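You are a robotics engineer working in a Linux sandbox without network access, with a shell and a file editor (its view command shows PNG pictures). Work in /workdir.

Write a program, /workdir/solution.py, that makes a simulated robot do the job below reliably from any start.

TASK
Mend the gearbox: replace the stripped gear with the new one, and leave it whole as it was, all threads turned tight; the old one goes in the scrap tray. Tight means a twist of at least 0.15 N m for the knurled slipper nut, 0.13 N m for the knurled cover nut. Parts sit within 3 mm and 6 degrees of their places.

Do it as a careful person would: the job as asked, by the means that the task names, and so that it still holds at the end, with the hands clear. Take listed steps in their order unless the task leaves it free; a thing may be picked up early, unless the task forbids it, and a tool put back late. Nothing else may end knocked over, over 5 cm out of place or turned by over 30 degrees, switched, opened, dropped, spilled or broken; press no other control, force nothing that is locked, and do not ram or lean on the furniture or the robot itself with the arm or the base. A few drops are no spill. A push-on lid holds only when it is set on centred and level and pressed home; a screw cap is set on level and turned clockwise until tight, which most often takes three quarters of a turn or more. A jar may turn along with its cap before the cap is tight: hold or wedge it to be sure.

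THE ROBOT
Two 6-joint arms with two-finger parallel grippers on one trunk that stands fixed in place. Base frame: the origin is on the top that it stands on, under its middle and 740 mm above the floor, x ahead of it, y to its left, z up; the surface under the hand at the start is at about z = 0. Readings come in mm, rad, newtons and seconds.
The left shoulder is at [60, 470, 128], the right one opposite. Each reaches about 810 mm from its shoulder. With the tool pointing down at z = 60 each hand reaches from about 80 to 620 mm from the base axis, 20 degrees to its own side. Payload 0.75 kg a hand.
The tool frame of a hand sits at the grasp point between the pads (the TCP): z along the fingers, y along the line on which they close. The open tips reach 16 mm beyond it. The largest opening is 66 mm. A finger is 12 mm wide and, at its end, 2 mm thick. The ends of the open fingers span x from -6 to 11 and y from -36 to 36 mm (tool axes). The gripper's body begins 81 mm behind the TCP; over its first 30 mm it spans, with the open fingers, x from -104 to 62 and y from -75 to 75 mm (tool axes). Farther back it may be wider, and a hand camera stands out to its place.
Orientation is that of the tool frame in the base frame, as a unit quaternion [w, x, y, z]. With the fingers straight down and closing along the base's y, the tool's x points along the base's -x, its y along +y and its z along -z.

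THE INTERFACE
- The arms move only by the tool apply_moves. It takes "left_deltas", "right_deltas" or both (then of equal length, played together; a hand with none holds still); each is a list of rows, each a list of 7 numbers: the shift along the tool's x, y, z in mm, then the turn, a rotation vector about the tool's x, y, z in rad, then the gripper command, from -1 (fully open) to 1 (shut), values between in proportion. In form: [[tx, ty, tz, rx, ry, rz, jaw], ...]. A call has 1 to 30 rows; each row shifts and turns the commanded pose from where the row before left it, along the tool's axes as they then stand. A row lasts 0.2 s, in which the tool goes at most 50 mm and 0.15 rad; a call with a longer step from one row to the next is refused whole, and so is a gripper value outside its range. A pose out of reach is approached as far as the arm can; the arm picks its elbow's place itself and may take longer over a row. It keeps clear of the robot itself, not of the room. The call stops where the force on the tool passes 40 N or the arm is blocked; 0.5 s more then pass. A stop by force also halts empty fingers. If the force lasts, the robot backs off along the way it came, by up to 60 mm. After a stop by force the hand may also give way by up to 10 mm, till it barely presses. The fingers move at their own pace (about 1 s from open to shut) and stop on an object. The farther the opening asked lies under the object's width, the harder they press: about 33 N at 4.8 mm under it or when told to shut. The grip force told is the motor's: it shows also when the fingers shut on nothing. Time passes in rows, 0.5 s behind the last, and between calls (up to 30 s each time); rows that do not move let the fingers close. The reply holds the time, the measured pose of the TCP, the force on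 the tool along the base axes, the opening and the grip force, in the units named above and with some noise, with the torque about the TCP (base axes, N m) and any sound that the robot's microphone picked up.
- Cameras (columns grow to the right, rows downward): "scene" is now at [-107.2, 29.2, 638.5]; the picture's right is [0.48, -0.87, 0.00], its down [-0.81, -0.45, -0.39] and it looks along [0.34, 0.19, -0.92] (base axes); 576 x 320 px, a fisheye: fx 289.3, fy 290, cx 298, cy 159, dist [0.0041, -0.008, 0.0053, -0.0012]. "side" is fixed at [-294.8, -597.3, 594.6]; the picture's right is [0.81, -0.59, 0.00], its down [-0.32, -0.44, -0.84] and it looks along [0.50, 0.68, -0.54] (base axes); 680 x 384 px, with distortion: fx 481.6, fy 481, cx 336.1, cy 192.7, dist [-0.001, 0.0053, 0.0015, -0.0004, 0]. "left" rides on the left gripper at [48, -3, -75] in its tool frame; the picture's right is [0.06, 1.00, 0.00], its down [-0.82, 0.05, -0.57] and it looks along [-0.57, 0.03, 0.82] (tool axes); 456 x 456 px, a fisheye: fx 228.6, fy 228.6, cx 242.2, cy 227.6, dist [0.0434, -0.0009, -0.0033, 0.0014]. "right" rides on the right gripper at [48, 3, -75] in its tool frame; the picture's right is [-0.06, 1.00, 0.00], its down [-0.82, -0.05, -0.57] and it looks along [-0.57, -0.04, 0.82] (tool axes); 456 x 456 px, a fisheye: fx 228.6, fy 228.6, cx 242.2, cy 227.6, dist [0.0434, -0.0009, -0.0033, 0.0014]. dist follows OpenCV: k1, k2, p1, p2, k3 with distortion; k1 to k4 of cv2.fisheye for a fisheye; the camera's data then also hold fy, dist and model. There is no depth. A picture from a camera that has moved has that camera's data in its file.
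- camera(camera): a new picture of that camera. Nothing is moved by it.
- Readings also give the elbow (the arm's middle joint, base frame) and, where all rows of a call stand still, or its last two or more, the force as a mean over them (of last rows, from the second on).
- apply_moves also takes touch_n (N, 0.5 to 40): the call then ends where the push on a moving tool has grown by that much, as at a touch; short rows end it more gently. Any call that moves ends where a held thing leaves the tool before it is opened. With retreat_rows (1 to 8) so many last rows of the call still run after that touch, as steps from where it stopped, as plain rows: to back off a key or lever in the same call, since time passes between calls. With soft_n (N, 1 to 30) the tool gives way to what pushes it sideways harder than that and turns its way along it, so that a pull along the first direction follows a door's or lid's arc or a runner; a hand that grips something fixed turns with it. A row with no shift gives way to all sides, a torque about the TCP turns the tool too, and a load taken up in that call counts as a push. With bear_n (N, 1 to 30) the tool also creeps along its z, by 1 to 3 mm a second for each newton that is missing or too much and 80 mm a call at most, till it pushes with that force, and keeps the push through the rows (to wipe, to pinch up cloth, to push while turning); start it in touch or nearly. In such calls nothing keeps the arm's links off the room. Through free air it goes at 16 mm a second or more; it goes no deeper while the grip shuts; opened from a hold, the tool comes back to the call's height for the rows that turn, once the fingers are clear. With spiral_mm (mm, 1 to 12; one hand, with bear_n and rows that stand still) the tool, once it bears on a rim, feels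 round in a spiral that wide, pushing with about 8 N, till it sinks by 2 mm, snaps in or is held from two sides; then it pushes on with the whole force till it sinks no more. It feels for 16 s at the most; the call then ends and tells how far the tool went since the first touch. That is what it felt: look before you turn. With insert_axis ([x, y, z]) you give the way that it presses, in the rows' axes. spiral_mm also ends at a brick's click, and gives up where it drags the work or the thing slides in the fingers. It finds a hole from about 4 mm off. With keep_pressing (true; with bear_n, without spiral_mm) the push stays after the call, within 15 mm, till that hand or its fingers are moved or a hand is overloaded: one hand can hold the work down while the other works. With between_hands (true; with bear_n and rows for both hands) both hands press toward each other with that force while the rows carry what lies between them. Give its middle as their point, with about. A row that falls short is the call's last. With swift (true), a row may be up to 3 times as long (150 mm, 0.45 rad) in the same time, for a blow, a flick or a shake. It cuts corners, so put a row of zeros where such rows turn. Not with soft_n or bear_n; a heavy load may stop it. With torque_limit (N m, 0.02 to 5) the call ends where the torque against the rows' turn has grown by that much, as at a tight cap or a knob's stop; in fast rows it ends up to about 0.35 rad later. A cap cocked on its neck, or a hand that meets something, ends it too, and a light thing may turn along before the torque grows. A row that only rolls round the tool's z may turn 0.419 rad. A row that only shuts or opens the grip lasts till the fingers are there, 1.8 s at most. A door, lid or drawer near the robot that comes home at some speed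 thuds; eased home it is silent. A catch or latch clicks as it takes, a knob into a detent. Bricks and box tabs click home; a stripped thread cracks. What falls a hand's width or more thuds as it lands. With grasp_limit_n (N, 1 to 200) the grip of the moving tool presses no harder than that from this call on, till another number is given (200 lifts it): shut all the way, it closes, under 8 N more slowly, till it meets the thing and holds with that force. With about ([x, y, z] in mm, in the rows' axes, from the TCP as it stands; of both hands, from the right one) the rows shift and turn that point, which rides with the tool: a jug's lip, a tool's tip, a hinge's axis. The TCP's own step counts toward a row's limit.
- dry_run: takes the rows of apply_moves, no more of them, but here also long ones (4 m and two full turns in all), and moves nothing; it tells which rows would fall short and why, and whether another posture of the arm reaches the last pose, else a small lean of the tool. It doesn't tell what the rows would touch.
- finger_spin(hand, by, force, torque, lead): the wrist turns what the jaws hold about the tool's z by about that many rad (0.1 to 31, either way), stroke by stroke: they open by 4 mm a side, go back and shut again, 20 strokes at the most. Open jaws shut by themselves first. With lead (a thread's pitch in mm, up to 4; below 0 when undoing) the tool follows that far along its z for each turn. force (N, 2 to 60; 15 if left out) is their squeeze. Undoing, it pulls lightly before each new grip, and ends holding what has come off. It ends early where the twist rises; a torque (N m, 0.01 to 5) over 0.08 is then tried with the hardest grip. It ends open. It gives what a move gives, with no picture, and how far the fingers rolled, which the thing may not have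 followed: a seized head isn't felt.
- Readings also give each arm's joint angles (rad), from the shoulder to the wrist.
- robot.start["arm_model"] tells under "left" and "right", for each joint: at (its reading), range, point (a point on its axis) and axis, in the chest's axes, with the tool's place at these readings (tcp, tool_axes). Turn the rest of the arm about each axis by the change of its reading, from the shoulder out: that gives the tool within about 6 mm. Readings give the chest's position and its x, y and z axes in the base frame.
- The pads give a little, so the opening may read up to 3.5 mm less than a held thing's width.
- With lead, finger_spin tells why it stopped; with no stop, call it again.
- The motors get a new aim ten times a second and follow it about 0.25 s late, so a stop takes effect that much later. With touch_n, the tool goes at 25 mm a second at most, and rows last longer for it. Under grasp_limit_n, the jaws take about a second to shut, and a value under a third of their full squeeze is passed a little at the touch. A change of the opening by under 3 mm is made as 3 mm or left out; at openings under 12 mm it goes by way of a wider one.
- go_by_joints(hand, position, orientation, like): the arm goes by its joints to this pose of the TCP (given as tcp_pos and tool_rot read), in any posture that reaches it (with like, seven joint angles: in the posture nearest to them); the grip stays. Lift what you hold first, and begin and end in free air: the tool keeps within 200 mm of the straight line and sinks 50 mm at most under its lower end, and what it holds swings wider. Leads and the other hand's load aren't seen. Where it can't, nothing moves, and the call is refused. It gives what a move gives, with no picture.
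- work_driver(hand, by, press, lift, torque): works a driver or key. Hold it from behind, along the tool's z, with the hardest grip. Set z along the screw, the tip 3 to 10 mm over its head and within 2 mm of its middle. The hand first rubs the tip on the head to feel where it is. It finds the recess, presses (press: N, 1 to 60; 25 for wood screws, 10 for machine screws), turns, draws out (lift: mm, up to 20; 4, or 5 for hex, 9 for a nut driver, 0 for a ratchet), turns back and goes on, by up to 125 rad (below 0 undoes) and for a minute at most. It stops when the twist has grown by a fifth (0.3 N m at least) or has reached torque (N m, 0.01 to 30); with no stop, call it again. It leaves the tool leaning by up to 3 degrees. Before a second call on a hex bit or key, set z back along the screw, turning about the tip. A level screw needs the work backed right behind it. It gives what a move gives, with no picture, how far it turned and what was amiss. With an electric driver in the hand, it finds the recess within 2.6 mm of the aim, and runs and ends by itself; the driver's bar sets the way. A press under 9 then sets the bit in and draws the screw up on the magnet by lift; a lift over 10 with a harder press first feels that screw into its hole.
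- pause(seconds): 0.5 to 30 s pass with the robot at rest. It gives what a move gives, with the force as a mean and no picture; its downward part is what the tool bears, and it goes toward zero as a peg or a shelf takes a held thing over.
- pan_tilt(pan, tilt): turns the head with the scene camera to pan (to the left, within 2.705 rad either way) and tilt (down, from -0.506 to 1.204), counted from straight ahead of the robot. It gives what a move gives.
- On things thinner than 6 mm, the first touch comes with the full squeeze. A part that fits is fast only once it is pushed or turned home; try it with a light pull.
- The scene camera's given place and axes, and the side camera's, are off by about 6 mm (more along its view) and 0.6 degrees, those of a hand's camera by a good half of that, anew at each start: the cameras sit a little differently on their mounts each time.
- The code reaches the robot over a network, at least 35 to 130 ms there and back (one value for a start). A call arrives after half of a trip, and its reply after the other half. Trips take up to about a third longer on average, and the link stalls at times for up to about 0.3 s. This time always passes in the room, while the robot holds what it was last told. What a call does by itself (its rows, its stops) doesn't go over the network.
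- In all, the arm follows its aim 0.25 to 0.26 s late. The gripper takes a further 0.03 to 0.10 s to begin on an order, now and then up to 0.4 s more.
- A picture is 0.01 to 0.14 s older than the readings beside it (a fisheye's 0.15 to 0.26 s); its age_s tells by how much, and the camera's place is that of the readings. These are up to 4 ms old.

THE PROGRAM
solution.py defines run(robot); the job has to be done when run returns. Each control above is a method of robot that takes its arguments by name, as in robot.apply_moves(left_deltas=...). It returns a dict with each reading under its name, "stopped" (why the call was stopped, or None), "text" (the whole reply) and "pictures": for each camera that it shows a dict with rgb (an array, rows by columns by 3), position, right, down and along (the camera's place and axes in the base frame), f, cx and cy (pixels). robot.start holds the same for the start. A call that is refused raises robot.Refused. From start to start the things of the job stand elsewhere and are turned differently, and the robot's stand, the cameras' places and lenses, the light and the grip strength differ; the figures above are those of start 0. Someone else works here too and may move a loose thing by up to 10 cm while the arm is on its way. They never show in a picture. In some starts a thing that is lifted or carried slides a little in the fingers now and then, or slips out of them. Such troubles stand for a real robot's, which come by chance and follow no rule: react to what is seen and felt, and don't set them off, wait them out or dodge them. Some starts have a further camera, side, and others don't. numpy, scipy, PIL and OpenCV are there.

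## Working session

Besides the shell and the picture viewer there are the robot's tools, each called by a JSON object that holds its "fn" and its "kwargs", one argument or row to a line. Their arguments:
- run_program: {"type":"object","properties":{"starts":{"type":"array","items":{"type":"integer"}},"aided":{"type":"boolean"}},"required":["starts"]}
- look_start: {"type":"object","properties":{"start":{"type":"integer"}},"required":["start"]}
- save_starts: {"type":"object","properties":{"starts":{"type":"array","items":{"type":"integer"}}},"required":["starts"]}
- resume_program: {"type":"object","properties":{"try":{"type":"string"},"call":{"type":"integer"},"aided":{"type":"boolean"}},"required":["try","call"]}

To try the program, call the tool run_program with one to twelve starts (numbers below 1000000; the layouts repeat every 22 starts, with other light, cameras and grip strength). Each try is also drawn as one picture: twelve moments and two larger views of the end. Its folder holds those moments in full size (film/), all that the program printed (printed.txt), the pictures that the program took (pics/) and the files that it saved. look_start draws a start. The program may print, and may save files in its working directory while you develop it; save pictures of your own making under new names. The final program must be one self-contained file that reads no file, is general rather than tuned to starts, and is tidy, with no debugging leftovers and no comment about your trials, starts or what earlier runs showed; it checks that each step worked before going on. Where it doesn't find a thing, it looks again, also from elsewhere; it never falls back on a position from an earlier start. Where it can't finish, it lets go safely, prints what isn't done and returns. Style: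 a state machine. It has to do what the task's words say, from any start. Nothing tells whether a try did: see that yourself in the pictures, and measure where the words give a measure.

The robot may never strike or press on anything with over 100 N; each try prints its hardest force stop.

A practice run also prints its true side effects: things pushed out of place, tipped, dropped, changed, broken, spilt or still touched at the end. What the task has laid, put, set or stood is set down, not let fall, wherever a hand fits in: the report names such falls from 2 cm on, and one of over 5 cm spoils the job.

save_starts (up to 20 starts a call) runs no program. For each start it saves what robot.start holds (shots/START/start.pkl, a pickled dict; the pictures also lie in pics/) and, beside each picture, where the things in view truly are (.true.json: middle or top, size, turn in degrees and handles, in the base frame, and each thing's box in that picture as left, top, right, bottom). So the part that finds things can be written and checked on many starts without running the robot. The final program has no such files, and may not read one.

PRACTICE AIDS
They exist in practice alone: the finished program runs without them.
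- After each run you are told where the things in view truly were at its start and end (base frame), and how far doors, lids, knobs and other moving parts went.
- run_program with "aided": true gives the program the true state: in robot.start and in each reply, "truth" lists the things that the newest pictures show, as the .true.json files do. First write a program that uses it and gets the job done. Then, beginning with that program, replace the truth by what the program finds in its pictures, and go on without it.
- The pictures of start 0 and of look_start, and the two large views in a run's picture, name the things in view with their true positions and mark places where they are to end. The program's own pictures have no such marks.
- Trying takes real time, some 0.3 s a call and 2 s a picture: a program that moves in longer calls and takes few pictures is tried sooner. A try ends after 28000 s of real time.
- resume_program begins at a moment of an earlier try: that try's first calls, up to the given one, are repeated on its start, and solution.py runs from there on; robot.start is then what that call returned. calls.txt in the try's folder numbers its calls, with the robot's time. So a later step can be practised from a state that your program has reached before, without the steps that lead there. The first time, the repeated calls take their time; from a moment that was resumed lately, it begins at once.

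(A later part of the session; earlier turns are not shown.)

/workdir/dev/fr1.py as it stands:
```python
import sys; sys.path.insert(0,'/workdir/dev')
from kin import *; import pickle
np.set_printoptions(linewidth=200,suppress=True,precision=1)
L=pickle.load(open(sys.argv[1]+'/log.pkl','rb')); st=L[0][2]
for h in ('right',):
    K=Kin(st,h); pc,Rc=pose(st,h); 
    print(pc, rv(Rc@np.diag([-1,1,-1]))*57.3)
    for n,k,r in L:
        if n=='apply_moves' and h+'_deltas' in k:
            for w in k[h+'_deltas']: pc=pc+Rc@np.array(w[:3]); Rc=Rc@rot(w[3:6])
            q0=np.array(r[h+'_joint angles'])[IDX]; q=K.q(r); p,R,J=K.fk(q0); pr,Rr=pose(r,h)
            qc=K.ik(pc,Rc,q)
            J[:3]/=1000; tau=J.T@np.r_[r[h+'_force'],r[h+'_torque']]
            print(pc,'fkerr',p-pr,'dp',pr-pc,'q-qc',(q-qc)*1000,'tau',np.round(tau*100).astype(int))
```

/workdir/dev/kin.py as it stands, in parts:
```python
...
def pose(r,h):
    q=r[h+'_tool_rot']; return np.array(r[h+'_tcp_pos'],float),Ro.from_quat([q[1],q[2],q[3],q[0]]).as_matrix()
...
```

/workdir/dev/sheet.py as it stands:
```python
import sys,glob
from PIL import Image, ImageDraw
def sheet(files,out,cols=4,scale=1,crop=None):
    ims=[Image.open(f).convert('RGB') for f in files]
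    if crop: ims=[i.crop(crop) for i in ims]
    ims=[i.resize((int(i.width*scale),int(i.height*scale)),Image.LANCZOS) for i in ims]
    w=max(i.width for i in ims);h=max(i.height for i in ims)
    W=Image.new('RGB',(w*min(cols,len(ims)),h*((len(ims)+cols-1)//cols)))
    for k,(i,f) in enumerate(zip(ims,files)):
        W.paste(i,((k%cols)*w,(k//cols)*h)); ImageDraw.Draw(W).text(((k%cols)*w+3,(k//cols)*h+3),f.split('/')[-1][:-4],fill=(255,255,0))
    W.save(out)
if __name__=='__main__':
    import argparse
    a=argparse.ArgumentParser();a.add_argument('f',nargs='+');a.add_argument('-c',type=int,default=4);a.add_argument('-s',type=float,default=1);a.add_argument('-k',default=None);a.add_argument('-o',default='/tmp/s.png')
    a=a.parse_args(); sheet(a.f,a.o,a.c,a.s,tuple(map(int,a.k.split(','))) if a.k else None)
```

```bash
cd /workdir; python3 - <<'E'
import pickle
L=pickle.load(open('runs/004_start0/log.pkl','rb'))
import collections
c=collections.Counter()
for n,k,r in L:
    for ln in r['text'].split('\n'):
        c[ln.split(':')[0][:90]]+=1
print(c)
j=0
for n,k,r in L:
    if n=='apply_moves' and 'right_deltas' in k:
        j+=1
        if j in (2,4): print(k['right_deltas'][0],len(k['right_deltas'])); print(r['text'])
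E
sed -i "s/for h in ('right',)/for h in (sys.argv[2],)/" dev/fr1.py; python3 dev/fr1.py runs/004_start0 left;  python3 dev/fr1.py runs/004_start13 right | head -40
```

```text
Counter({'time': 104, 'left_tcp_pos': 104, 'left_tool_rot': 104, 'left_force': 104, 'left_torque': 104, 'left_finger_gap': 104, 'left_finger_force': 104, 'left_joint angles': 104, 'left_elbow': 104, 'right_tcp_pos': 104, 'right_tool_rot': 104, 'right_force': 104, 'right_torque': 104, 'right_finger_gap': 104, 'right_finger_force': 104, 'right_joint angles': 104, 'right_elbow': 104, 'chest position': 104, 'chest axes': 104, 'head pan, tilt': 104, 'left_mean force': 96, 'right_mean force': 96, "right joints allow a turn about the tool's z of": 76, 'taken': 44, "left joints allow a turn about the tool's z of": 27, 'right hand out of reach, approached as far as the arm can': 5, 'left hand out of reach, approached as far as the arm can': 2})
[28.30955699202348, -11.341513755160936, 4.451262310499057, -0.0014999695011162514, -0.0009999796674108345, 0.0007499847505581257, -1.0] 10
time: 6.9
left_tcp_pos: [118.9, 225.6, 229.6]
left_tool_rot: [0.002, 0.001, 1.0, 0.003]
left_force: [2.0, -5.5, 3.3]
left_torque: [0.17, 0.13, -0.02]
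left_finger_gap: 66.0
left_finger_force: 0.0
left_joint angles: [1.337, -0.353, 0.0, 1.927, -0.003, 1.573, 1.335]
left_elbow: [48.9, 515.9, 430.1]
right_tcp_pos: [121.2, -217.9, 232.7]
right_tool_rot: [0.001, 0.0, 1.0, -0.004]
right_force: [2.5, 6.3, 3.6]
right_torque: [-0.21, 0.13, 0.02]
right_finger_gap: 66.0
right_finger_force: 0.0
right_joint angles: [1.335, -0.325, 0.0, 1.892, -0.003, 1.581, 1.335]
right_elbow: [51.0, -508.1, 430.9]
right hand out of reach, approached as far as the arm can: row 8 (row 8: the arm would meet the robot's body; short by 23.0 mm and 0.0 rad)
right joints allow a turn about the tool's z of: [1.571, -4.363]
chest position: [0.0, 0.0, 127.9]
chest axes: [[1.0, 0.0, 0.0], [0.0, 1.0, 0.0], [0.0, 0.0, 1.0]]
head pan, tilt: [0.506, 1.171]
[-1.0792257424122869, 12.060728793239765, 6.081204773285905, -0.004394722262661984, 0.01049767273397816, 0.11520444448905694, -1.0] 7
time: 54.7
left_tcp_pos: [142.1, 208.2, 220.4]
left_tool_rot: [0.0, -0.087, 0.996, -0.013]
left_force: [2.4, -5.6, 1.6]
left_torque: [-0.2, 0.01, 0.03]
left_finger_gap: 66.0
left_finger_force: 0.1
left_joint angles: [1.262, -0.295, 0.0, 1.908, 0.007, 1.504, 1.436]
left_elbow: [50.9, 499.2, 432.0]
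right_tcp_pos: [130.9, -209.3, 150.1]
right_tool_rot: [0.018, -0.069, 0.997, -0.014]
right_force: [-0.9, -6.2, -1.6]
right_torque: [-0.26, -0.04, 0.03]
right_finger_gap: 66.0
right_finger_force: 0.1
right_joint angles: [1.337, -0.244, 0.0, 2.1, -0.044, 1.304, 1.21]
right_elbow: [57.0, -484.9, 434.1]
right hand out of reach, approached as far as the arm can: row 3 (row 3: the arm would meet the robot's body; short by 11.0 mm and 0.087 rad)
right joints allow a turn about the tool's z of: [1.745, -0.524]
chest position: [0.0, 0.0, 127.9]
chest axes: [[1.0, 0.0, 0.0], [0.0, 1.0, 0.0], [0.0, 0.0, 1.0]]
head pan, tilt: [0.506, 1.171]
[323.6 140.3 242. ] [ 0.8  0.6 -0.2]
[323.6 140.3 262. ] fkerr [0.1 0.2 0.5] dp [-0.9  1.1 -0.8] q-qc [-0.9 -5.4 10.4  2.2 -3.8 -0.4] tau [ 41 117 351   8 210   2]
[115. 227. 230.] fkerr [-0.   0.1  0.1] dp [ 3.9 -1.6 -0.1] q-qc [-10.5  10.2  -8.4  -4.1   1.5 -12. ] tau [   6   -2 -220   13 -112    0]
[115.7 253.   87.3] fkerr [-0.1 -0.1  0. ] dp [ 3.  -2.3  3.5] q-qc [-3.1 -4.9 -9.5 -8.6  1.9  3.3] tau [  16  -78 -123   31    1    4]
[134.7 209.7 136. ] fkerr [-0.   0.1 -0.2] dp [ 1.6  1.1 -1. ] q-qc [-3.4 -1.7  5.  -5.  -4.8 -6.4] tau [ -4  59 239   3  97  -1]
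[104.8 240.1 106.4] fkerr [-0.   0.2 -0.6] dp [ 13.7 -13.2  10.4] q-qc [-52.9  42.2 -74.7  11.5  37.2 173. ] tau [ -10  -35 -273    4 -131    5]
[ 97.2 198.  160. ] fkerr [ 0.2  0.3 -0. ] dp [ 21.9 -10.3   9.2] q-qc [-81.   33.3 -65.2  17.4  25.9 132.3] tau [-12  55 274 -29 121  -4]
[142.7 235.  134.9] fkerr [0.1 0.1 0. ] dp [12.7 -3.6 10.2] q-qc [-56.3  20.5 -53.7  19.   41.2 159.4] tau [  -4   -6 -260   20 -136    5]
[ 92.  226.9 163.2] fkerr [0.1 0.3 0.1] dp [ 18.8 -11.    7.2] q-qc [-73.4  39.8 -60.   10.7  18.7 175.5] tau [  2  81 240 -15  74   2]
[116.7 213.7  77.5] fkerr [-0.1 -0.2  0.1] dp [19.7 -8.7 13.2] q-qc [-60.4  16.4 -66.7  -4.5  46.5 187.6] tau [   7  -93 -130   11   -8    2]
[100.6 244.2 131.1] fkerr [ 0.  -0.3  0.3] dp [ 23.1 -18.6 -15.4] q-qc [-78.7  92.6 -24.1  -1.8 -81.   94.9] tau [  3 100  97  -3 -29  -1]
[134.2 231.7 164.5] fkerr [-0.3  0.1  0. ] dp [ 22.9 -11.6 -11.2] q-qc [-76.8  55.9 -12.9   7.6 -66.3  88. ] tau [ 17  56 245  16  98  -3]
[134.2 231.7 200. ] fkerr [-0.3  0.   0. ] dp [ 23.2 -11.8 -14.4] q-qc [-76.6  62.9  -8.    6.5 -64.1  92.6] tau [ 41 115 119  27 -26  -3]
[149.9  87.3 192.2] fkerr [-0.5 -0.1  0.3] dp [48.2 -4.9 -7.6] q-qc [-112.3   52.5  -41.5    2.   -27.6   60.8] tau [ 23  43 290   0 201  -4]
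[145.4  74.7 189.4] fkerr [-0.4  0.3 -0.4] dp [51.8 -7.4 -6.4] q-qc [-120.1   61.1  -63.4    8.5  -15.8   49.6] tau [-19 101 317   3 170  -1]
[183.4  84.3 194.3] fkerr [-0.1 -0.2 -0.4] dp [49.3 -1.2 -6.9] q-qc [-114.    53.1  -53.1    6.4  -20.2   56.7] tau [  7  82 339   1 203   0]
[170.4  71.4 175.5] fkerr [-0.3  0.  -0. ] dp [ 54.   -5.8 -11.3] q-qc [-120.5   79.2  -73.2    5.4  -10.4   57.5] tau [  24  -34 -332   13 -225    4]
[198.1  75.6 179.9] fkerr [-0.  -0.   0.3] dp [ 52.4  -1.5 -12.6] q-qc [-111.6   73.7  -57.7   -2.2  -21.3   68.9] tau [  19   26 -271    1 -202    4]
[148.8  85.5 178.3] fkerr [-0.1  0.3 -0.6] dp [49.7 -7.6 -6.5] q-qc [-113.2   58.2  -58.3    2.4  -23.    59. ] tau [-11  21 133 -16  77  -3]
[155.7  59.8 175.1] fkerr [ 0.3 -0.1 -0.5] dp [54.1 -4.7 -6.3] q-qc [-122.7   59.9  -67.     4.9  -10.5   46.2] tau [  3  66 313  33 192   0]
[183.   58.8 189.5] fkerr [ 0.1  0.1 -0.2] dp [ 54.7  -0.7 -15.4] q-qc [-117.1   68.   -46.8    4.   -26.9   60.6] tau [ 21 217 170  -4   6   4]
[182.9  84.6 181.8] fkerr [-0.2  0.  -0.6] dp [ 50.9  -3.4 -11.6] q-qc [-116.1   72.   -57.3    5.8  -21.    57.8] tau [ -12  -14 -301   -6 -203   -2]
[159.6  51.4 176.5] fkerr [-0.5  0.3 -0.8] dp [57.1 -4.2 -5.5] q-qc [-121.1   60.4  -70.1    2.1   -9.7   50.8] tau [  9 104 318 -14 185  -3]
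[152.7  58.6 183.4] fkerr [ 0.4 -0.3 -0.4] dp [ 56.2  -9.  -11.5] q-qc [-117.    78.4  -71.5   -1.   -20.2   63.2] tau [ -24   -5 -338   -2 -246   -2]
[195.4  79.6 182.3] fkerr [-0.1 -0.   0.7] dp [49.2  0.2 -5.8] q-qc [-117.5   57.1  -68.3   16.1   -4.2   49.9] tau [-50 107 335   0 191  -2]
[157.2  53.  181.3] fkerr [ 0.4  0.  -0.1] dp [ 57.3  -9.1 -11.6] q-qc [-118.1   84.6  -84.9    0.1  -10.1   50.5] tau [ -17  -38 -329  -10 -226    3]
[157.2  53.  200. ] fkerr [-0.4  0.1  0.4] dp [ 55.1  -6.5 -15.1] q-qc [-120.    78.1  -64.1    8.9  -17.4   57. ] tau [-12 228 215   7  39   1]
[115. 227. 230.] fkerr [ 0.   0.1 -0. ] dp [ 27.2 -19.3  -9.3] q-qc [-85.5  67.9 -27.5   6.2 -67.3  88.9] tau [ -14  -14 -269   -2 -184    0]
[ 319.4 -150.2  242.5] [-0.7  0.5  0.2]
[ 319.4 -150.2  262.5] fkerr [ 0.1  0.3 -0.2] dp [-1.5 -1.1  1.3] q-qc [-0.1 -8.4  7.4  2.7 -2.5  0.1] tau [ -8  76 268  -9 157   3]
[ 406. -316.  230.] fkerr [-0.1  0.3  0. ] dp [ 1.4  0.6 -3.3] q-qc [-4.3 15.2 -8.1  8.2  8.1 -0.8] tau [  25   -4 -250    5 -158    1]
[ 422.5 -329.3  161.1] fkerr [-0.2 -0.3  0.1] dp [-1.   2.   2.7] q-qc [ 0.7 -6.6 -0.8  9.8  1.2 -1.7] tau [  22  -66 -112   20  -26    2]
[ 406.  -272.2  128.6] fkerr [-0.1 -0.2 -0.1] dp [-1.7 -1.5  1.7] q-qc [-3.3 -6.   2.4  4.2  8.  -6.3] tau [-10  11 170 -10 129  -3]
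[ 423.1 -289.6  162.3] fkerr [0.2 0.2 0.1] dp [-2.3  0.3 -8.5] q-qc [-3.1 14.3  8.6 13.1  0.2 -2.7] tau [-39 173  72 -20 -54   1]
[ 400.1 -289.6  171.6] fkerr [-0.1  0.5  0. ] dp [ 0.4  1.3 -3.4] q-qc [ -2.3  14.2  -6.2  10.2   6.6 -12.9] tau [ -17  -35 -301   -2 -172   -3]
[ 399.5 -284.6  170.9] fkerr [-0.1 -0.1 -0. ] dp [-1.6 -0.4  0.3] q-qc [-4.  -6.2  6.6 10.2 -1.8  0.6] tau [-27  36 213  15 110   4]
[ 417.6 -307.7  107.1] fkerr [-0.   0.3  0.3] dp [0.1 1.1 3.6] q-qc [ 1.1 -6.  -4.6  3.2  5.   4.1] tau [  -5 -147 -118  -10   11   -2]
[ 435.3 -326.7  113.2] fkerr [-0.3  0.1 -0.4] dp [-2.2  0.6 -0.3] q-qc [-3.1 -4.4  7.4 13.6 -1.3 -6.6] tau [ 10  43 149  14  73   4]
[ 406.2 -267.3  129.2] fkerr [-0.1 -0.1  0.1] dp [-0.3  1.9 -4.8] q-qc [-0.8 14.8 -4.5 11.3  2.7 -5.9] tau [  12   -3 -282    7 -179    2]
[ 402.6 -282.7  178.6] fkerr [ 0.1 -0.6  0.5] dp [-1.2  0.6  0.7] q-qc [-0.5 -3.1  1.9  6.2  1.1 -9.6] tau [ 44  53 255   8 136  -1]
[ 402.6 -282.7  200. ] fkerr [-0.1 -0.1  0.4] dp [-1.2 -0.1 -3. ] q-qc [-1.4  1.9  8.1  5.4 -2.1 -5.8] tau [ -4 100 162  -8  43  -1]
[ 447.9 -105.3  191.1] fkerr [-0.1  0.2 -0.4] dp [-0.7 -3.5  1.5] q-qc [  -6.  -203.7  403.6   14.5 -196.3   24.3] tau [  5 -50  -6   7  37   0]
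[398.6 -95.8 182.4] fkerr [ 0.8 -0.2  0.1] dp [-1.1 -1.3 -9.2] q-qc [-2.6 13.6  7.4  6.1  4.2  4.5] tau [  17  -80 -390   -1 -301   -4]
[430.7 -92.3 190.8] fkerr [-0.2 -0.2  0.4] dp [ 0.5 -4.6  2.1] q-qc [ -7.7 -21.4  31.7   1.  -11.8  10.9] tau [ 39 148 320 -12 274   4]
[433.1 -86.3 190.7] fkerr [-0.2 -0.1 -0.3] dp [-2.7 -6.2  1.7] q-qc [-25.7 -14.5   0.   64.1 -34.8 -64.2] tau [ 44 -38  39  22 104  -3]
[ 429.4 -115.4  185.6] fkerr [-0.1  0.5 -0.1] dp [ -0.9  -4.6 -10.9] q-qc [ -31.8  -50.7  122.7   68.1 -101.5  -85.2] tau [ -21  -68 -377    2 -302    3]
[ 437.5 -103.2  178.2] fkerr [-0.4  0.3  0.9] dp [-1.5 -6.6 -0.9] q-qc [ -29.3  -90.4  162.6   58.5 -121.4  -78.8] tau [-32 112 328 -26 258   1]
[ 405.6 -112.   180.5] fkerr [-0.2  0.2 -0.4] dp [ -0.1  -6.5 -11.2] q-qc [ -34.3  -53.3  124.7   63.3 -107.9  -90.2] tau [ -28  -61 -367   -4 -278   -3]
[ 408.5 -101.2  184. ] fkerr [-0.2  0.3 -0.1] dp [-4.  -7.6 -0.5] q-qc [ -26.4  -83.8  144.5   54.1 -108.2  -86.6] tau [ 21 135 343 -11 227   2]
[ 437.3 -119.7  193.8] fkerr [0.2 0.  0.3] dp [-2.2 -6.6 -1.9] q-qc [ -28.6 -110.   201.9   59.  -139.4  -82.4] tau [ 32 155 312   9 238  -6]
[ 402.6 -105.   180.2] fkerr [-0.2  0.2 -0.4] dp [-1.8 -6.7 -9.5] q-qc [ -33.   -53.3  118.    66.2 -101.3  -88.2] tau [  31  -35 -324   18 -241    1]
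[ 441.5 -108.   187.1] fkerr [0.1 0.1 0.3] dp [-2.2 -7.1 -0.3] q-qc [ -29.9  -99.8  179.8   60.2 -125.5  -83.6] tau [-20 173 358 -21 263   2]
[406.4 -92.1 175.4] fkerr [ 0.1 -0.2 -0.3] dp [-1.  -6.5 -9.8] q-qc [-31.7 -46.8 112.9  62.5 -89.7 -99.9] tau [ -14  -68 -369   -2 -280   -5]
[ 424.8 -122.1  181.3] fkerr [-0.  -0.3  0.1] dp [-2.5 -6.3 -2.2] q-qc [ -29.1  -81.   145.    58.8 -112.9  -83.9] tau [ -7 109 296   0 203  -1]
[ 427. -119.  190.] fkerr [ 0.3 -0.2 -0.3] dp [ -0.4  -5.6 -11.6] q-qc [-31.7 -48.9 122.8  60.7 -97.7 -84.7] tau [ -21   43 -219  -13 -234    2]
[ 430. -119.  190.] fkerr [ 0.  -0.2 -0.1] dp [-1.4 -6.9 -8.7] q-qc [ -32.8  -61.7  135.1   62.5 -102.   -84.1] tau [ 12 164 177  -5  62   5]
[ 433. -119.  190.] fkerr [-0.1  0.1 -0. ] dp [-2.2 -6.7 -2.4] q-qc [ -31.2  -73.5  134.4   62.3 -101.4  -82.5] tau [ 48 155 316   5 202   5]
[ 436. -119.  190.] fkerr [ 0.1 -0.2 -0. ] dp [-2.  -6.8 -1.5] q-qc [ -31.6  -76.4  137.2   62.5 -102.9  -82.5] tau [ 39  98 314   0 235   4]
[ 439. -119.  190.] fkerr [-0.1  0.2  0.4] dp [-2.3 -6.3 -1.2] q-qc [ -30.3  -78.3  140.2   62.4 -104.8  -81.3] tau [  0  38 165  -9 140   2]
[ 442. -119.  190.] fkerr [ 0.2 -0.4 -0.1] dp [-2.4 -6.4 -1.2] q-qc [ -30.5  -80.7  145.2   62.7 -106.8  -81.3] tau [ 48 142 325   1 227  -1]
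[ 439. -119.  190.] fkerr [ 0.1 -0.4 -0.1] dp [-0.1 -7.  -3.3] q-qc [-34.4 -67.9 129.6  62.6 -98.7 -85.3] tau [ -44  -90 -208  -21 -138    0]
[ 436. -119.  190.] fkerr [-0.2  0.1  0.2] dp [  0.7  -7.  -10.9] q-qc [ -35.3  -55.1  132.3   62.4 -102.2  -87.2] tau [  13   45 -193    4 -208   -2]
[ 433. -119.  190.] fkerr [-0.3  0.1 -0.4] dp [  1.2  -7.2 -12. ] q-qc [-36.3 -48.7 124.9  62.1 -96.4 -87.6] tau [ -10 -101 -393    0 -304   -7]
[ 430. -119.  190.] fkerr [ 0.2 -0.3 -0.5] dp [  1.1  -7.7 -12.6] q-qc [-37.3 -48.4 125.9  62.5 -96.9 -90.2] tau [ -36  -79 -369   -7 -292   -5]
[ 427. -119.  190.] fkerr [ 0.1 -0.5  0.1] dp [  0.9  -7.1 -11.4] q-qc [-36.5 -48.  120.6  62.9 -94.2 -88.1] tau [ -16  -49 -363    0 -301   -1]
[ 424. -119.  190.] fkerr [-0.3 -0.2  0.6] dp [  1.3  -7.4 -12.1] q-qc [-37.5 -47.2 120.9  62.7 -95.6 -90.8] tau [ -60  -49 -364  -12 -297    1]
[ 421. -119.  190.] fkerr [-0.1 -0.2 -0.1] dp [  1.6  -7.6 -11.7] q-qc [-38.2 -45.3 116.3  62.6 -92.9 -91.7] tau [ -21  -44 -341    2 -276    1]
[ 418. -119.  190.] fkerr [-0.1 -0.2 -0. ] dp [  0.8  -7.7 -11. ] q-qc [-37.5 -47.8 117.6  62.6 -92.5 -90.5] tau [ -11  -24 -314    4 -260    0]Exception ignored on flushing sys.stdout:
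BrokenPipeError: [Errno 32] Broken pipe
```

```bash
cd /workdir; python3 - <<'E'
import pickle,numpy as np,sys
sys.path.insert(0,'dev'); from kin import *
for s in (0,18,13):
  L=pickle.load(open(f'runs/004_start{s}/log.pkl','rb'))
  for n,k,r in L:
    for ln in r['text'].split('\n'):
        if 'out of reach' in ln:
            h=ln.split()[0]; p,R=pose(r,h); print(s,h,p,'yaw',round(np.degrees(np.arctan2(-R[1,0],-R[0,0]))),r[h+'_joint angles'],ln[52:])
print(L[5][2]['text'], L[5][2]['left_mean force'])
E
```

```text
0 right [ 121.2 -217.9  232.7] yaw 0 [1.335, -0.325, 0.0, 1.892, -0.003, 1.581, 1.335] m can: row 8 (row 8: the arm would meet the robot's body; short by 23.0 mm and 0.0 rad)
0 left [118.5 226.9 116.8] yaw 3 [1.34, -0.279, 0.0, 2.25, -0.007, 1.176, 1.393]  can: row 4 (row 4: the arm would meet the robot's body; short by 8.0 mm and 0.105 rad)
0 left [123.7 225.6 115.7] yaw -5 [1.34, -0.283, 0.0, 2.255, -0.033, 1.154, 1.257]  can: row 2 (row 2: the arm would meet the robot's body; short by 24.0 mm and 0.07 rad)
0 right [ 130.9 -209.3  150.1] yaw 8 [1.337, -0.244, 0.0, 2.1, -0.044, 1.304, 1.21] m can: row 3 (row 3: the arm would meet the robot's body; short by 11.0 mm and 0.087 rad)
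0 right [ 127.9 -223.9  191.8] yaw 11 [1.337, -0.339, 0.0, 2.04, -0.045, 1.433, 1.143] m can: row 3 (row 3: the arm would meet the robot's body; short by 1.0 mm and 0.105 rad)
0 right [ 136.9 -206.9  150.5] yaw 59 [1.34, -0.318, 0.0, 2.169, -0.08, 1.178, 0.339] m can: row 4 (row 4: the arm would meet the robot's body; short by 7.0 mm and 0.052 rad)
0 right [175.9 -40.9 221. ] yaw 19 [1.34, 0.211, 0.0, 1.325, -0.075, 1.489, 1.011] m can: row 2 (row 2: the arm would meet the robot's body; short by 7.0 mm and 0.035 rad)
18 left [150.6 105.8 193.2] yaw -39 [1.34, 0.016, 0.0, 1.67, -0.024, 1.391, 0.66]  can: row 8 (row 8: the arm would meet the robot's body; short by 24.0 mm and 0.122 rad)
18 left [150.7 105.6 193.3] yaw -39 [1.34, 0.016, 0.0, 1.67, -0.024, 1.389, 0.66]  can: row 1 (row 1: the arm would meet the robot's body; short by 13.0 mm and 0.105 rad)
18 left [156.5 102.  181.2] yaw 5 [1.339, 0.047, 0.0, 1.672, -0.045, 1.374, 1.426]  can: row 2 (row 2: the arm would meet the robot's body; short by 13.0 mm and 0.122 rad)
18 right [171.1 -24.4 180.2] yaw 22 [1.344, 0.407, 0.0, 1.168, -0.04, 1.639, 0.963] m can: row 1 (row 1: the arm would meet the robot's body; short by 8.0 mm and 0.052 rad)
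13 left [412.4  43.6 195.7] yaw 7 [0.874, 0.908, 0.0, 0.216, 0.019, 1.969, 1.011]  can: row 5 (row 5: the arm is stretched; short by 11.0 mm and 0.017 rad)
13 left [412.5  43.5 197.1] yaw 8 [0.874, 0.906, 0.0, 0.215, 0.019, 1.969, 1.012]  can: row 1 (row 1: the arm is stretched; short by 13.0 mm and 0.087 rad)
13 left [412.5  43.5 196.9] yaw 7 [0.874, 0.902, 0.0, 0.223, 0.019, 1.965, 0.997]  can: row 1 (row 1: the arm is stretched; short by 12.0 mm and 0.122 rad)
13 left [403.7  16.1 182.1] yaw 15 [0.934, 0.925, 0.0, 0.236, -0.033, 1.887, 1.189]  can: row 2 (row 2: the arm is stretched; short by 11.0 mm and 0.105 rad)
13 left [402.8  31.9 174.1] yaw 10 [0.967, 0.934, 0.0, 0.253, -0.18, 1.948, 1.082]  can: row 2 (row 2: the arm is stretched; short by 11.0 mm and 0.052 rad)
13 right [ 447.2 -108.8  192.6] yaw 4 [0.771, 0.871, 0.0, 0.305, -0.059, 2.042, 0.679] m can: row 6 (row 6: the arm is stretched; short by 5.0 mm and 0.0 rad)
13 right [430.4 -92.5 192.4] yaw -5 [0.764, 0.895, 0.0, 0.26, 0.094, 2.072, 0.887] m can: row 3 (row 3: the arm is stretched; short by 3.0 mm and 0.087 rad)
time: 8.2
left_tcp_pos: [436.2, 202.6, 92.6]
left_tool_rot: [-0.008, -0.132, 0.991, 0.023]
left_force: [1.2, -1.0, 3.5]
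left_mean force: [0.69, -1.14, 2.99]
left_torque: [0.07, 0.26, 0.02]
left_finger_gap: 66.1
left_finger_force: 0.1
left_joint angles: [0.627, 0.44, 0.0, 1.407, -0.021, 1.339, 0.897]
left_elbow: [206.8, 363.1, 373.9]
right_tcp_pos: [407.3, -315.4, 226.7]
right_tool_rot: [-0.009, 0.002, 1.0, 0.0]
right_force: [8.0, 3.0, 3.2]
right_mean force: [7.57, 3.55, 2.64]
right_torque: [-0.16, 0.16, 0.02]
right_finger_gap: 66.1
right_finger_force: 0.1
right_joint angles: [0.415, 0.08, 0.0, 1.478, 0.009, 1.6, 0.417]
right_elbow: [136.0, -436.0, 422.1]
left joints allow a turn about the tool's z of: [3.84, -2.094]
chest position: [0.0, 0.0, 128.0]
chest axes: [[1.0, 0.0, 0.0], [0.0, 1.0, 0.0], [0.0, 0.0, 1.0]]
head pan, tilt: [0.009, 0.977] [0.69, -1.14, 2.99]
```

```bash
cd /workdir; python3 dev/sheet.py runs/004_start13/film/0[1-9]* -c 3
```

```text
(no output)
```

View /tmp/s.png

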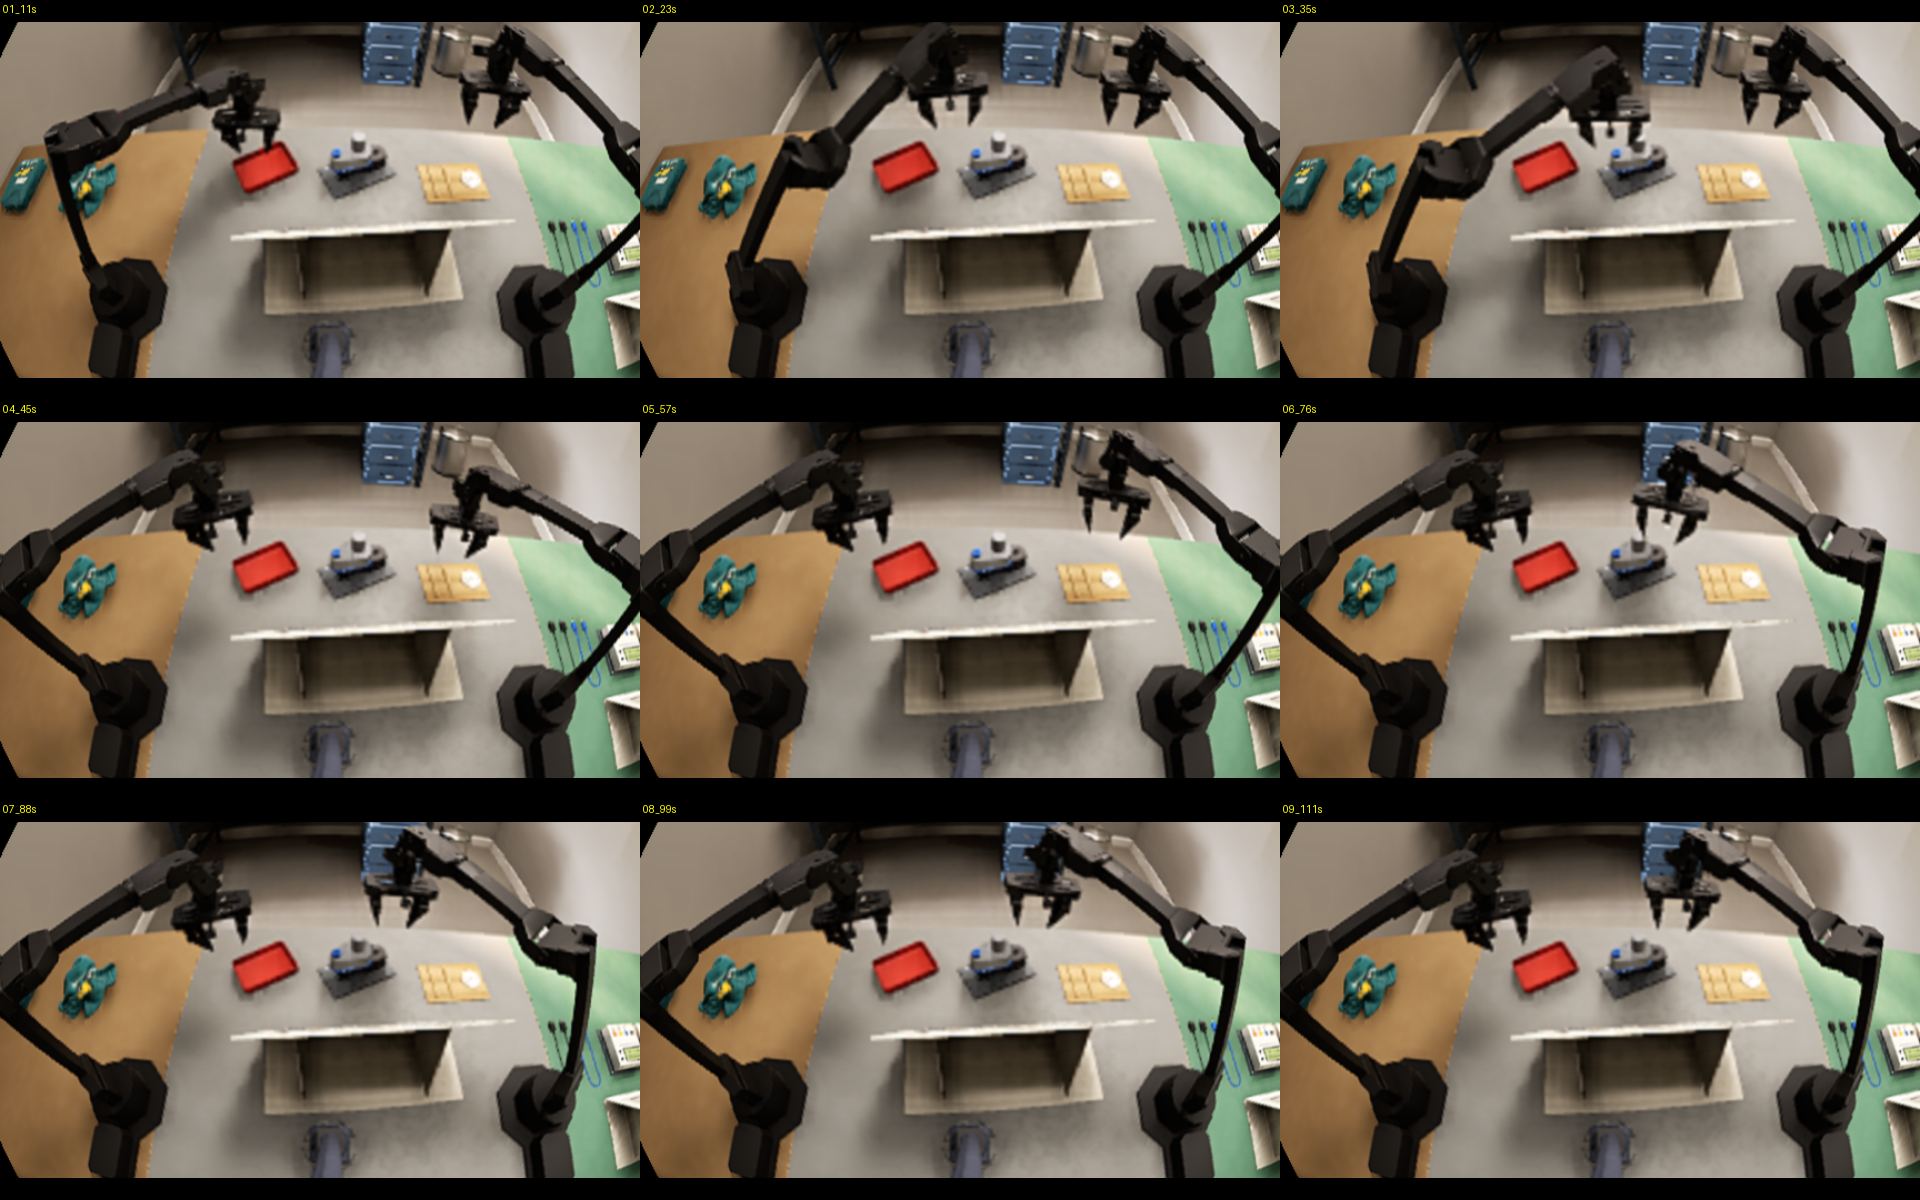

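```bash
cd /workdir; cat > solution.py <<'E'
import numpy as np, pickle, time, os
from scipy.spatial.transform import Rotation as Ro
def pose(r,h):
    q=r[h+'_tool_rot']; return np.array(r[h+'_tcp_pos'],float),Ro.from_quat([q[1],q[2],q[3],q[0]]).as_matrix()
def down(yaw): return Ro.from_euler('z',yaw).as_matrix()@np.diag([-1.,1,-1])
def run(robot):
    r0=robot.start
    def rows(h,pts,r):
        p0,R0=pose(r,h); out=[]
        for p,R in pts:
            out.append([float(x) for x in list(R0.T@(np.array(p)-p0))+list(Ro.from_matrix(R0.T@R).as_rotvec())+[-1]]); p0,R0=np.array(p),R
        return out
    for h,s in (('right',-1),('left',1)):
        for p in ([146,24*s,150],[146,-24*s,150],[121,29*s,120],[75,27*s,60],[100,227*s,60],[60,227*s,60],[0,227*s,60],[146,24*s,100]):
            for yaw in (0,-s*1.2):
                t=time.time()
                d=robot.dry_run(**{h+'_deltas':rows(h,[([250,p[1],p[2]],down(yaw)),(p,down(yaw))],r0)})
                print(h,p,yaw,round(time.time()-t,2),d['text'])
    print(d.keys())
    for h,p in (('right',[146,-24,190]),('right',[100,-227,160]),('right',[60,-227,160]),('right',[121,-29,190]),('right',[300,-150,250])):
        try:
            r=robot.go_by_joints(hand=h,position=p,orientation=[0,0,1,0]); print(p,r['text'])
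        except robot.Refused as e: print(p,'refused',e)
E
```

```text
(no output)
```

{"fn": "run_program", "kwargs": {
  "starts": [9]
}}

```text
start 9: the program ran to its end; ended at 3 s after 37 calls; force stops 0; side effects: none; picture: runs/005_start9/film.png
truly, at the start (base frame, mm): gearbox case middle [146.0, 24.0, 65.0], turned -115.0 degrees; new gear middle [163.0, 321.0, 12.0], turned -92.0 degrees; clutch cover middle [137.0, 4.0, 102.0], turned -115.0 degrees; knurled cover nut middle [121.0, -29.0, 105.0], turned -115.0 degrees; scrap tray top [109.0, -202.0, 4.0], turned -104.0 degrees; leaflet middle [412.0, 59.0, 133.0], turned -98.0 degrees; scrap tray middle [109.0, -202.0, 14.0], turned -104.0 degrees; ribbed board middle [162.0, 273.0, 7.0], turned -92.0 degrees
truly, at the end (base frame, mm): gearbox case middle [146.0, 24.0, 65.0], turned -115.0 degrees; new gear middle [163.0, 321.0, 12.0], turned -92.0 degrees; clutch cover middle [137.0, 4.0, 102.0], turned -115.0 degrees; knurled cover nut middle [121.0, -29.0, 105.0], turned -115.0 degrees; scrap tray top [109.0, -202.0, 4.0], turned -104.0 degrees; leaflet middle [412.0, 59.0, 133.0], turned -98.0 degrees; scrap tray middle [109.0, -202.0, 14.0], turned -104.0 degrees; ribbed board middle [162.0, 273.0, 7.0], turned -92.0 degrees
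s)
left [60, 227, 60] 0 0.3 left hand would fall short: row 2 (row 2: the arm would meet the robot's body; short by 58.0 mm and 0.0 rad; no clear posture reaches the last pose from here; it does with the tool turned by [-0.367, 0.367, -0.017] rad about the base axes)
left [60, 227, 60] -1.2 0.29 left hand would fall short: row 2 (row 2: the arm would meet the robot's body; short by 58.0 mm and 0.0 rad; no clear posture reaches the last pose from here; it does with the tool turned by [-0.192, 0.489, -0.017] rad about the base axes)
left [0, 227, 60] 0 0.31 left hand would fall short: row 2 (row 2: the arm would meet the robot's body; short by 117.0 mm and 0.0 rad; no clear posture reaches the last pose from here)
left [0, 227, 60] -1.2 0.26 left hand would fall short: row 2 (row 2: the arm would meet the robot's body; short by 117.0 mm and 0.0 rad; no clear posture reaches the last pose from here)
left [146, 24, 100] 0 0.22 left hand would fall short: row 2 (row 2: the arm would meet the robot's body; short by 21.0 mm and 0.0 rad; no clear posture reaches the last pose from here; it does with the tool turned by [-0.192, 0.192, 0.0] rad about the base axes)
left [146, 24, 100] -1.2 0.2 left hand would fall short: row 2 (row 2: the arm would meet the robot's body; short by 20.0 mm and 0.0 rad; no clear posture reaches the last pose from here; it does with the tool turned by [-0.087, 0.244, 0.0] rad about the base axes)
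dict_keys(['stopped', 'text', 'left hand would fall short', 'pictures'])
[146, -24, 190] refused it found no way there; nothing moved
[100, -227, 160] refused it found no way there; nothing moved
[60, -227, 160] refused it found no way there; nothing moved
[121, -29, 190] refused it found no way there; nothing moved
[300, -150, 250] time: 3.1
left_tcp_pos: [341.5, 86.8, 241.3]
left_tool_rot: [-0.005, 0.003, 1.0, 0.006]
left_force: [0.8, -1.0, 0.4]
left_torque: [0.13, 0.12, -0.02]
left_finger_gap: 66.0
left_finger_force: 0.0
left_joint angles: [0.937, 0.463, 0.0, 0.867, 0.002, 1.827, 0.929]
left_elbow: [171.1, 319.1, 370.0]
right_tcp_pos: [302.7, -148.6, 239.0]
right_tool_rot: [-0.01, -0.001, 1.0, -0.012]
right_force: [7.4, 10.3, 4.2]
right_torque: [-0.11, -0.01, -0.01]
right_finger_gap: 66.0
right_finger_force: 0.0
right_joint angles: [0.923, 0.173, 0.0, 1.314, 0.0, 1.686, 0.922]
right_elbow: [126.0, -382.1, 413.1]
chest position: [-0.0, 0.0, 127.9]
chest axes: [[1.0, 0.0, 0.0], [0.0, 1.0, 0.0], [0.0, 0.0, 1.0]]
head pan, tilt: [-0.168, 0.792]
```

```bash
cd /workdir; cat runs/005_start9/printed.txt | grep -v '^left_\|^chest\|^head'
```

```text
right [146, -24, 150] 0 0.3 right hand would fall short: row 2 (row 2: the arm would meet the robot's body; short by 19.0 mm and 0.0 rad; no clear posture reaches the last pose from here; it does with the tool turned by [-0.192, 0.192, 0.0] rad about the base axes)
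right [146, -24, 150] 1.2 0.22 right hand would fall short: row 2 (row 2: the arm would meet the robot's body; short by 19.0 mm and 0.0 rad; no clear posture reaches the last pose from here; it does with the tool turned by [-0.105, 0.244, 0.0] rad about the base axes)
right [146, 24, 150] 0 0.2 right hand would fall short: row 2 (row 2: the arm would meet the robot's body; short by 30.0 mm and 0.0 rad; no clear posture reaches the last pose from here; it does with the tool turned by [0.0, 0.262, 0.0] rad about the base axes)
right [146, 24, 150] 1.2 0.24 right hand would fall short: row 2 (row 2: the arm would meet the robot's body; short by 30.0 mm and 0.0 rad; no clear posture reaches the last pose from here; it does with the tool turned by [0.087, 0.244, 0.0] rad about the base axes)
right [121, -29, 120] 0 0.2 right hand would fall short: row 2 (row 2: the arm would meet the robot's body; short by 43.0 mm and 0.0 rad; no clear posture reaches the last pose from here; it does with the tool turned by [0.0, 0.262, 0.0] rad about the base axes)
right [121, -29, 120] 1.2 0.23 right hand would fall short: row 2 (row 2: the arm would meet the robot's body; short by 43.0 mm and 0.0 rad; no clear posture reaches the last pose from here; it does with the tool turned by [0.087, 0.244, 0.0] rad about the base axes)
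right [75, -27, 60] 0 0.25 right hand would fall short: row 2 (row 2: the arm would meet the robot's body; short by 88.0 mm and 0.0 rad; no clear posture reaches the last pose from here; it does with the tool turned by [0.0, 0.524, 0.0] rad about the base axes)
right [75, -27, 60] 1.2 0.33 right hand would fall short: row 2 (row 2: the arm would meet the robot's body; short by 89.0 mm and 0.0 rad; no clear posture reaches the last pose from here; it does with the tool turned by [0.192, 0.489, 0.017] rad about the base axes)
right [100, -227, 60] 0 0.25 right hand would fall short: row 2 (row 2: the arm would meet the robot's body; short by 17.0 mm and 0.0 rad; no clear posture reaches the last pose from here; it does with the tool turned by [-0.192, 0.192, 0.0] rad about the base axes)
right [100, -227, 60] 1.2 0.25 right hand would fall short: row 2 (row 2: the arm would meet the robot's body; short by 18.0 mm and 0.0 rad; no clear posture reaches the last pose from here; it does with the tool turned by [-0.105, 0.244, 0.0] rad about the base axes)
right [60, -227, 60] 0 0.24 right hand would fall short: row 2 (row 2: the arm would meet the robot's body; short by 58.0 mm and 0.0 rad; no clear posture reaches the last pose from here; it does with the tool turned by [0.0, 0.524, 0.0] rad about the base axes)
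right [60, -227, 60] 1.2 0.28 right hand would fall short: row 2 (row 2: the arm would meet the robot's body; short by 58.0 mm and 0.0 rad; no clear posture reaches the last pose from here; it does with the tool turned by [-0.209, 0.471, 0.0] rad about the base axes)
right [0, -227, 60] 0 0.27 right hand would fall short: row 2 (row 2: the arm would meet the robot's body; short by 117.0 mm and 0.0 rad; no clear posture reaches the last pose from here)
right [0, -227, 60] 1.2 0.27 right hand would fall short: row 2 (row 2: the arm would meet the robot's body; short by 117.0 mm and 0.0 rad; no clear posture reaches the last pose from here)
right [146, -24, 100] 0 0.26 right hand would fall short: row 2 (row 2: the arm would meet the robot's body; short by 18.0 mm and 0.0 rad; no clear posture reaches the last pose from here; it does with the tool turned by [-0.192, 0.192, 0.0] rad about the base axes)
right [146, -24, 100] 1.2 0.21 right hand would fall short: row 2 (row 2: the arm would meet the robot's body; short by 19.0 mm and 0.0 rad; no clear posture reaches the last pose from here; it does with the tool turned by [-0.105, 0.244, 0.0] rad about the base axes)
left [146, 24, 150] 0 0.21 left hand would fall short: row 2 (row 2: the arm would meet the robot's body; short by 20.0 mm and 0.0 rad; no clear posture reaches the last pose from here; it does with the tool turned by [-0.192, 0.192, 0.0] rad about the base axes)
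left [146, 24, 150] -1.2 0.25 left hand would fall short: row 2 (row 2: the arm would meet the robot's body; short by 20.0 mm and 0.0 rad; no clear posture reaches the last pose from here; it does with the tool turned by [-0.087, 0.244, 0.0] rad about the base axes)
left [146, -24, 150] 0 0.25 left hand would fall short: row 2 (row 2: the arm would meet the robot's body; short by 33.0 mm and 0.0 rad; no clear posture reaches the last pose from here; it does with the tool turned by [-0.192, 0.192, 0.0] rad about the base axes)
left [146, -24, 150] -1.2 0.25 left hand would fall short: row 2 (row 2: the arm would meet the robot's body; short by 32.0 mm and 0.0 rad; no clear posture reaches the last pose from here; it does with the tool turned by [-0.087, 0.244, 0.0] rad about the base axes)
left [121, 29, 120] 0 0.24 left hand would fall short: row 2 (row 2: the arm would meet the robot's body; short by 44.0 mm and 0.0 rad; no clear posture reaches the last pose from here; it does with the tool turned by [-0.192, 0.192, 0.0] rad about the base axes)
left [121, 29, 120] -1.2 0.2 left hand would fall short: row 2 (row 2: the arm would meet the robot's body; short by 43.0 mm and 0.0 rad; no clear posture reaches the last pose from here; it does with the tool turned by [-0.087, 0.244, 0.0] rad about the base axes)
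left [75, 27, 60] 0 0.24 left hand would fall short: row 2 (row 2: the arm would meet the robot's body; short by 90.0 mm and 0.0 rad; no clear posture reaches the last pose from here; it does with the tool turned by [0.0, 0.524, -0.017] rad about the base axes)
left [75, 27, 60] -1.2 0.25 left hand would fall short: row 2 (row 2: the arm would meet the robot's body; short by 89.0 mm and 0.0 rad; no clear posture reaches the last pose from here; it does with the tool turned by [-0.192, 0.489, -0.017] rad about the base axes)
left [100, 227, 60] 0 0.26 left hand would fall short: row 2 (row 2: the arm would meet the robot's body; short by 17.0 mm and 0.0 rad; no clear posture reaches the last pose from here; it does with the tool turned by [-0.192, 0.192, 0.0] rad about the base axes)
left [100, 227, 60] -1.2 0.23 left hand would fall short: row 2 (row 2: the arm would meet the robot's body; short by 18.0 mm and 0.0 rad; no clear posture reaches the last pose from here; it does with the tool turned by [-0.087, 0.244, 0.0] rad about the base axes)
left [60, 227, 60] 0 0.3 left hand would fall short: row 2 (row 2: the arm would meet the robot's body; short by 58.0 mm and 0.0 rad; no clear posture reaches the last pose from here; it does with the tool turned by [-0.367, 0.367, -0.017] rad about the base axes)
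left [60, 227, 60] -1.2 0.29 left hand would fall short: row 2 (row 2: the arm would meet the robot's body; short by 58.0 mm and 0.0 rad; no clear posture reaches the last pose from here; it does with the tool turned by [-0.192, 0.489, -0.017] rad about the base axes)
left [0, 227, 60] 0 0.31 left hand would fall short: row 2 (row 2: the arm would meet the robot's body; short by 117.0 mm and 0.0 rad; no clear posture reaches the last pose from here)
left [0, 227, 60] -1.2 0.26 left hand would fall short: row 2 (row 2: the arm would meet the robot's body; short by 117.0 mm and 0.0 rad; no clear posture reaches the last pose from here)
left [146, 24, 100] 0 0.22 left hand would fall short: row 2 (row 2: the arm would meet the robot's body; short by 21.0 mm and 0.0 rad; no clear posture reaches the last pose from here; it does with the tool turned by [-0.192, 0.192, 0.0] rad about the base axes)
left [146, 24, 100] -1.2 0.2 left hand would fall short: row 2 (row 2: the arm would meet the robot's body; short by 20.0 mm and 0.0 rad; no clear posture reaches the last pose from here; it does with the tool turned by [-0.087, 0.244, 0.0] rad about the base axes)
dict_keys(['stopped', 'text', 'left hand would fall short', 'pictures'])
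[146, -24, 190] refused it found no way there; nothing moved
[100, -227, 160] refused it found no way there; nothing moved
[60, -227, 160] refused it found no way there; nothing moved
[121, -29, 190] refused it found no way there; nothing moved
[300, -150, 250] time: 3.1
right_tcp_pos: [302.7, -148.6, 239.0]
right_tool_rot: [-0.01, -0.001, 1.0, -0.012]
right_force: [7.4, 10.3, 4.2]
right_torque: [-0.11, -0.01, -0.01]
right_finger_gap: 66.0
right_finger_force: 0.0
right_joint angles: [0.923, 0.173, 0.0, 1.314, 0.0, 1.686, 0.922]
right_elbow: [126.0, -382.1, 413.1]
```

```bash
cd /workdir; ls runs/004_start18/pics/*.png | tr '\n' ' ' | sed 's#runs/004_start18/pics/##g'; cd runs; python3 ../dev/sheet.py $(ls 004_start18/pics/*left.png | sed -n '11p;14p;18p') $(ls 004_start0/pics/*left.png | sed -n '12p;15p;19p') $(ls 004_start13/pics/*right.png | sed -n '12p;15p')  $(ls 004_start13/pics/*left.png | sed -n '12p') -c 3 -s 2.2 -k 90,0,380,270
```

```text
000_left.png 000_right.png 000_scene.png 000_side.png 007_left.png 010_left.png 012_left.png 014_left.png 017_left.png 019_left.png 021_left.png 023_left.png 026_left.png 029_left.png 031_left.png 034_left.png 036_left.png 038_left.png 041_left.png 043_left.png 045_left.png 047_left.png 050_left.png 052_left.png 054_left.png 057_left.png 062_right.png 064_right.png 066_right.png 069_right.png 071_right.png 073_right.png 076_right.png 078_right.png 081_right.png 084_right.png 086_right.png 089_right.png 091_right.png 093_right.png 096_right.png 098_right.png 101_right.png 103_right.png 105_right.png 108_right.png 110_right.png 112_right.png 
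```

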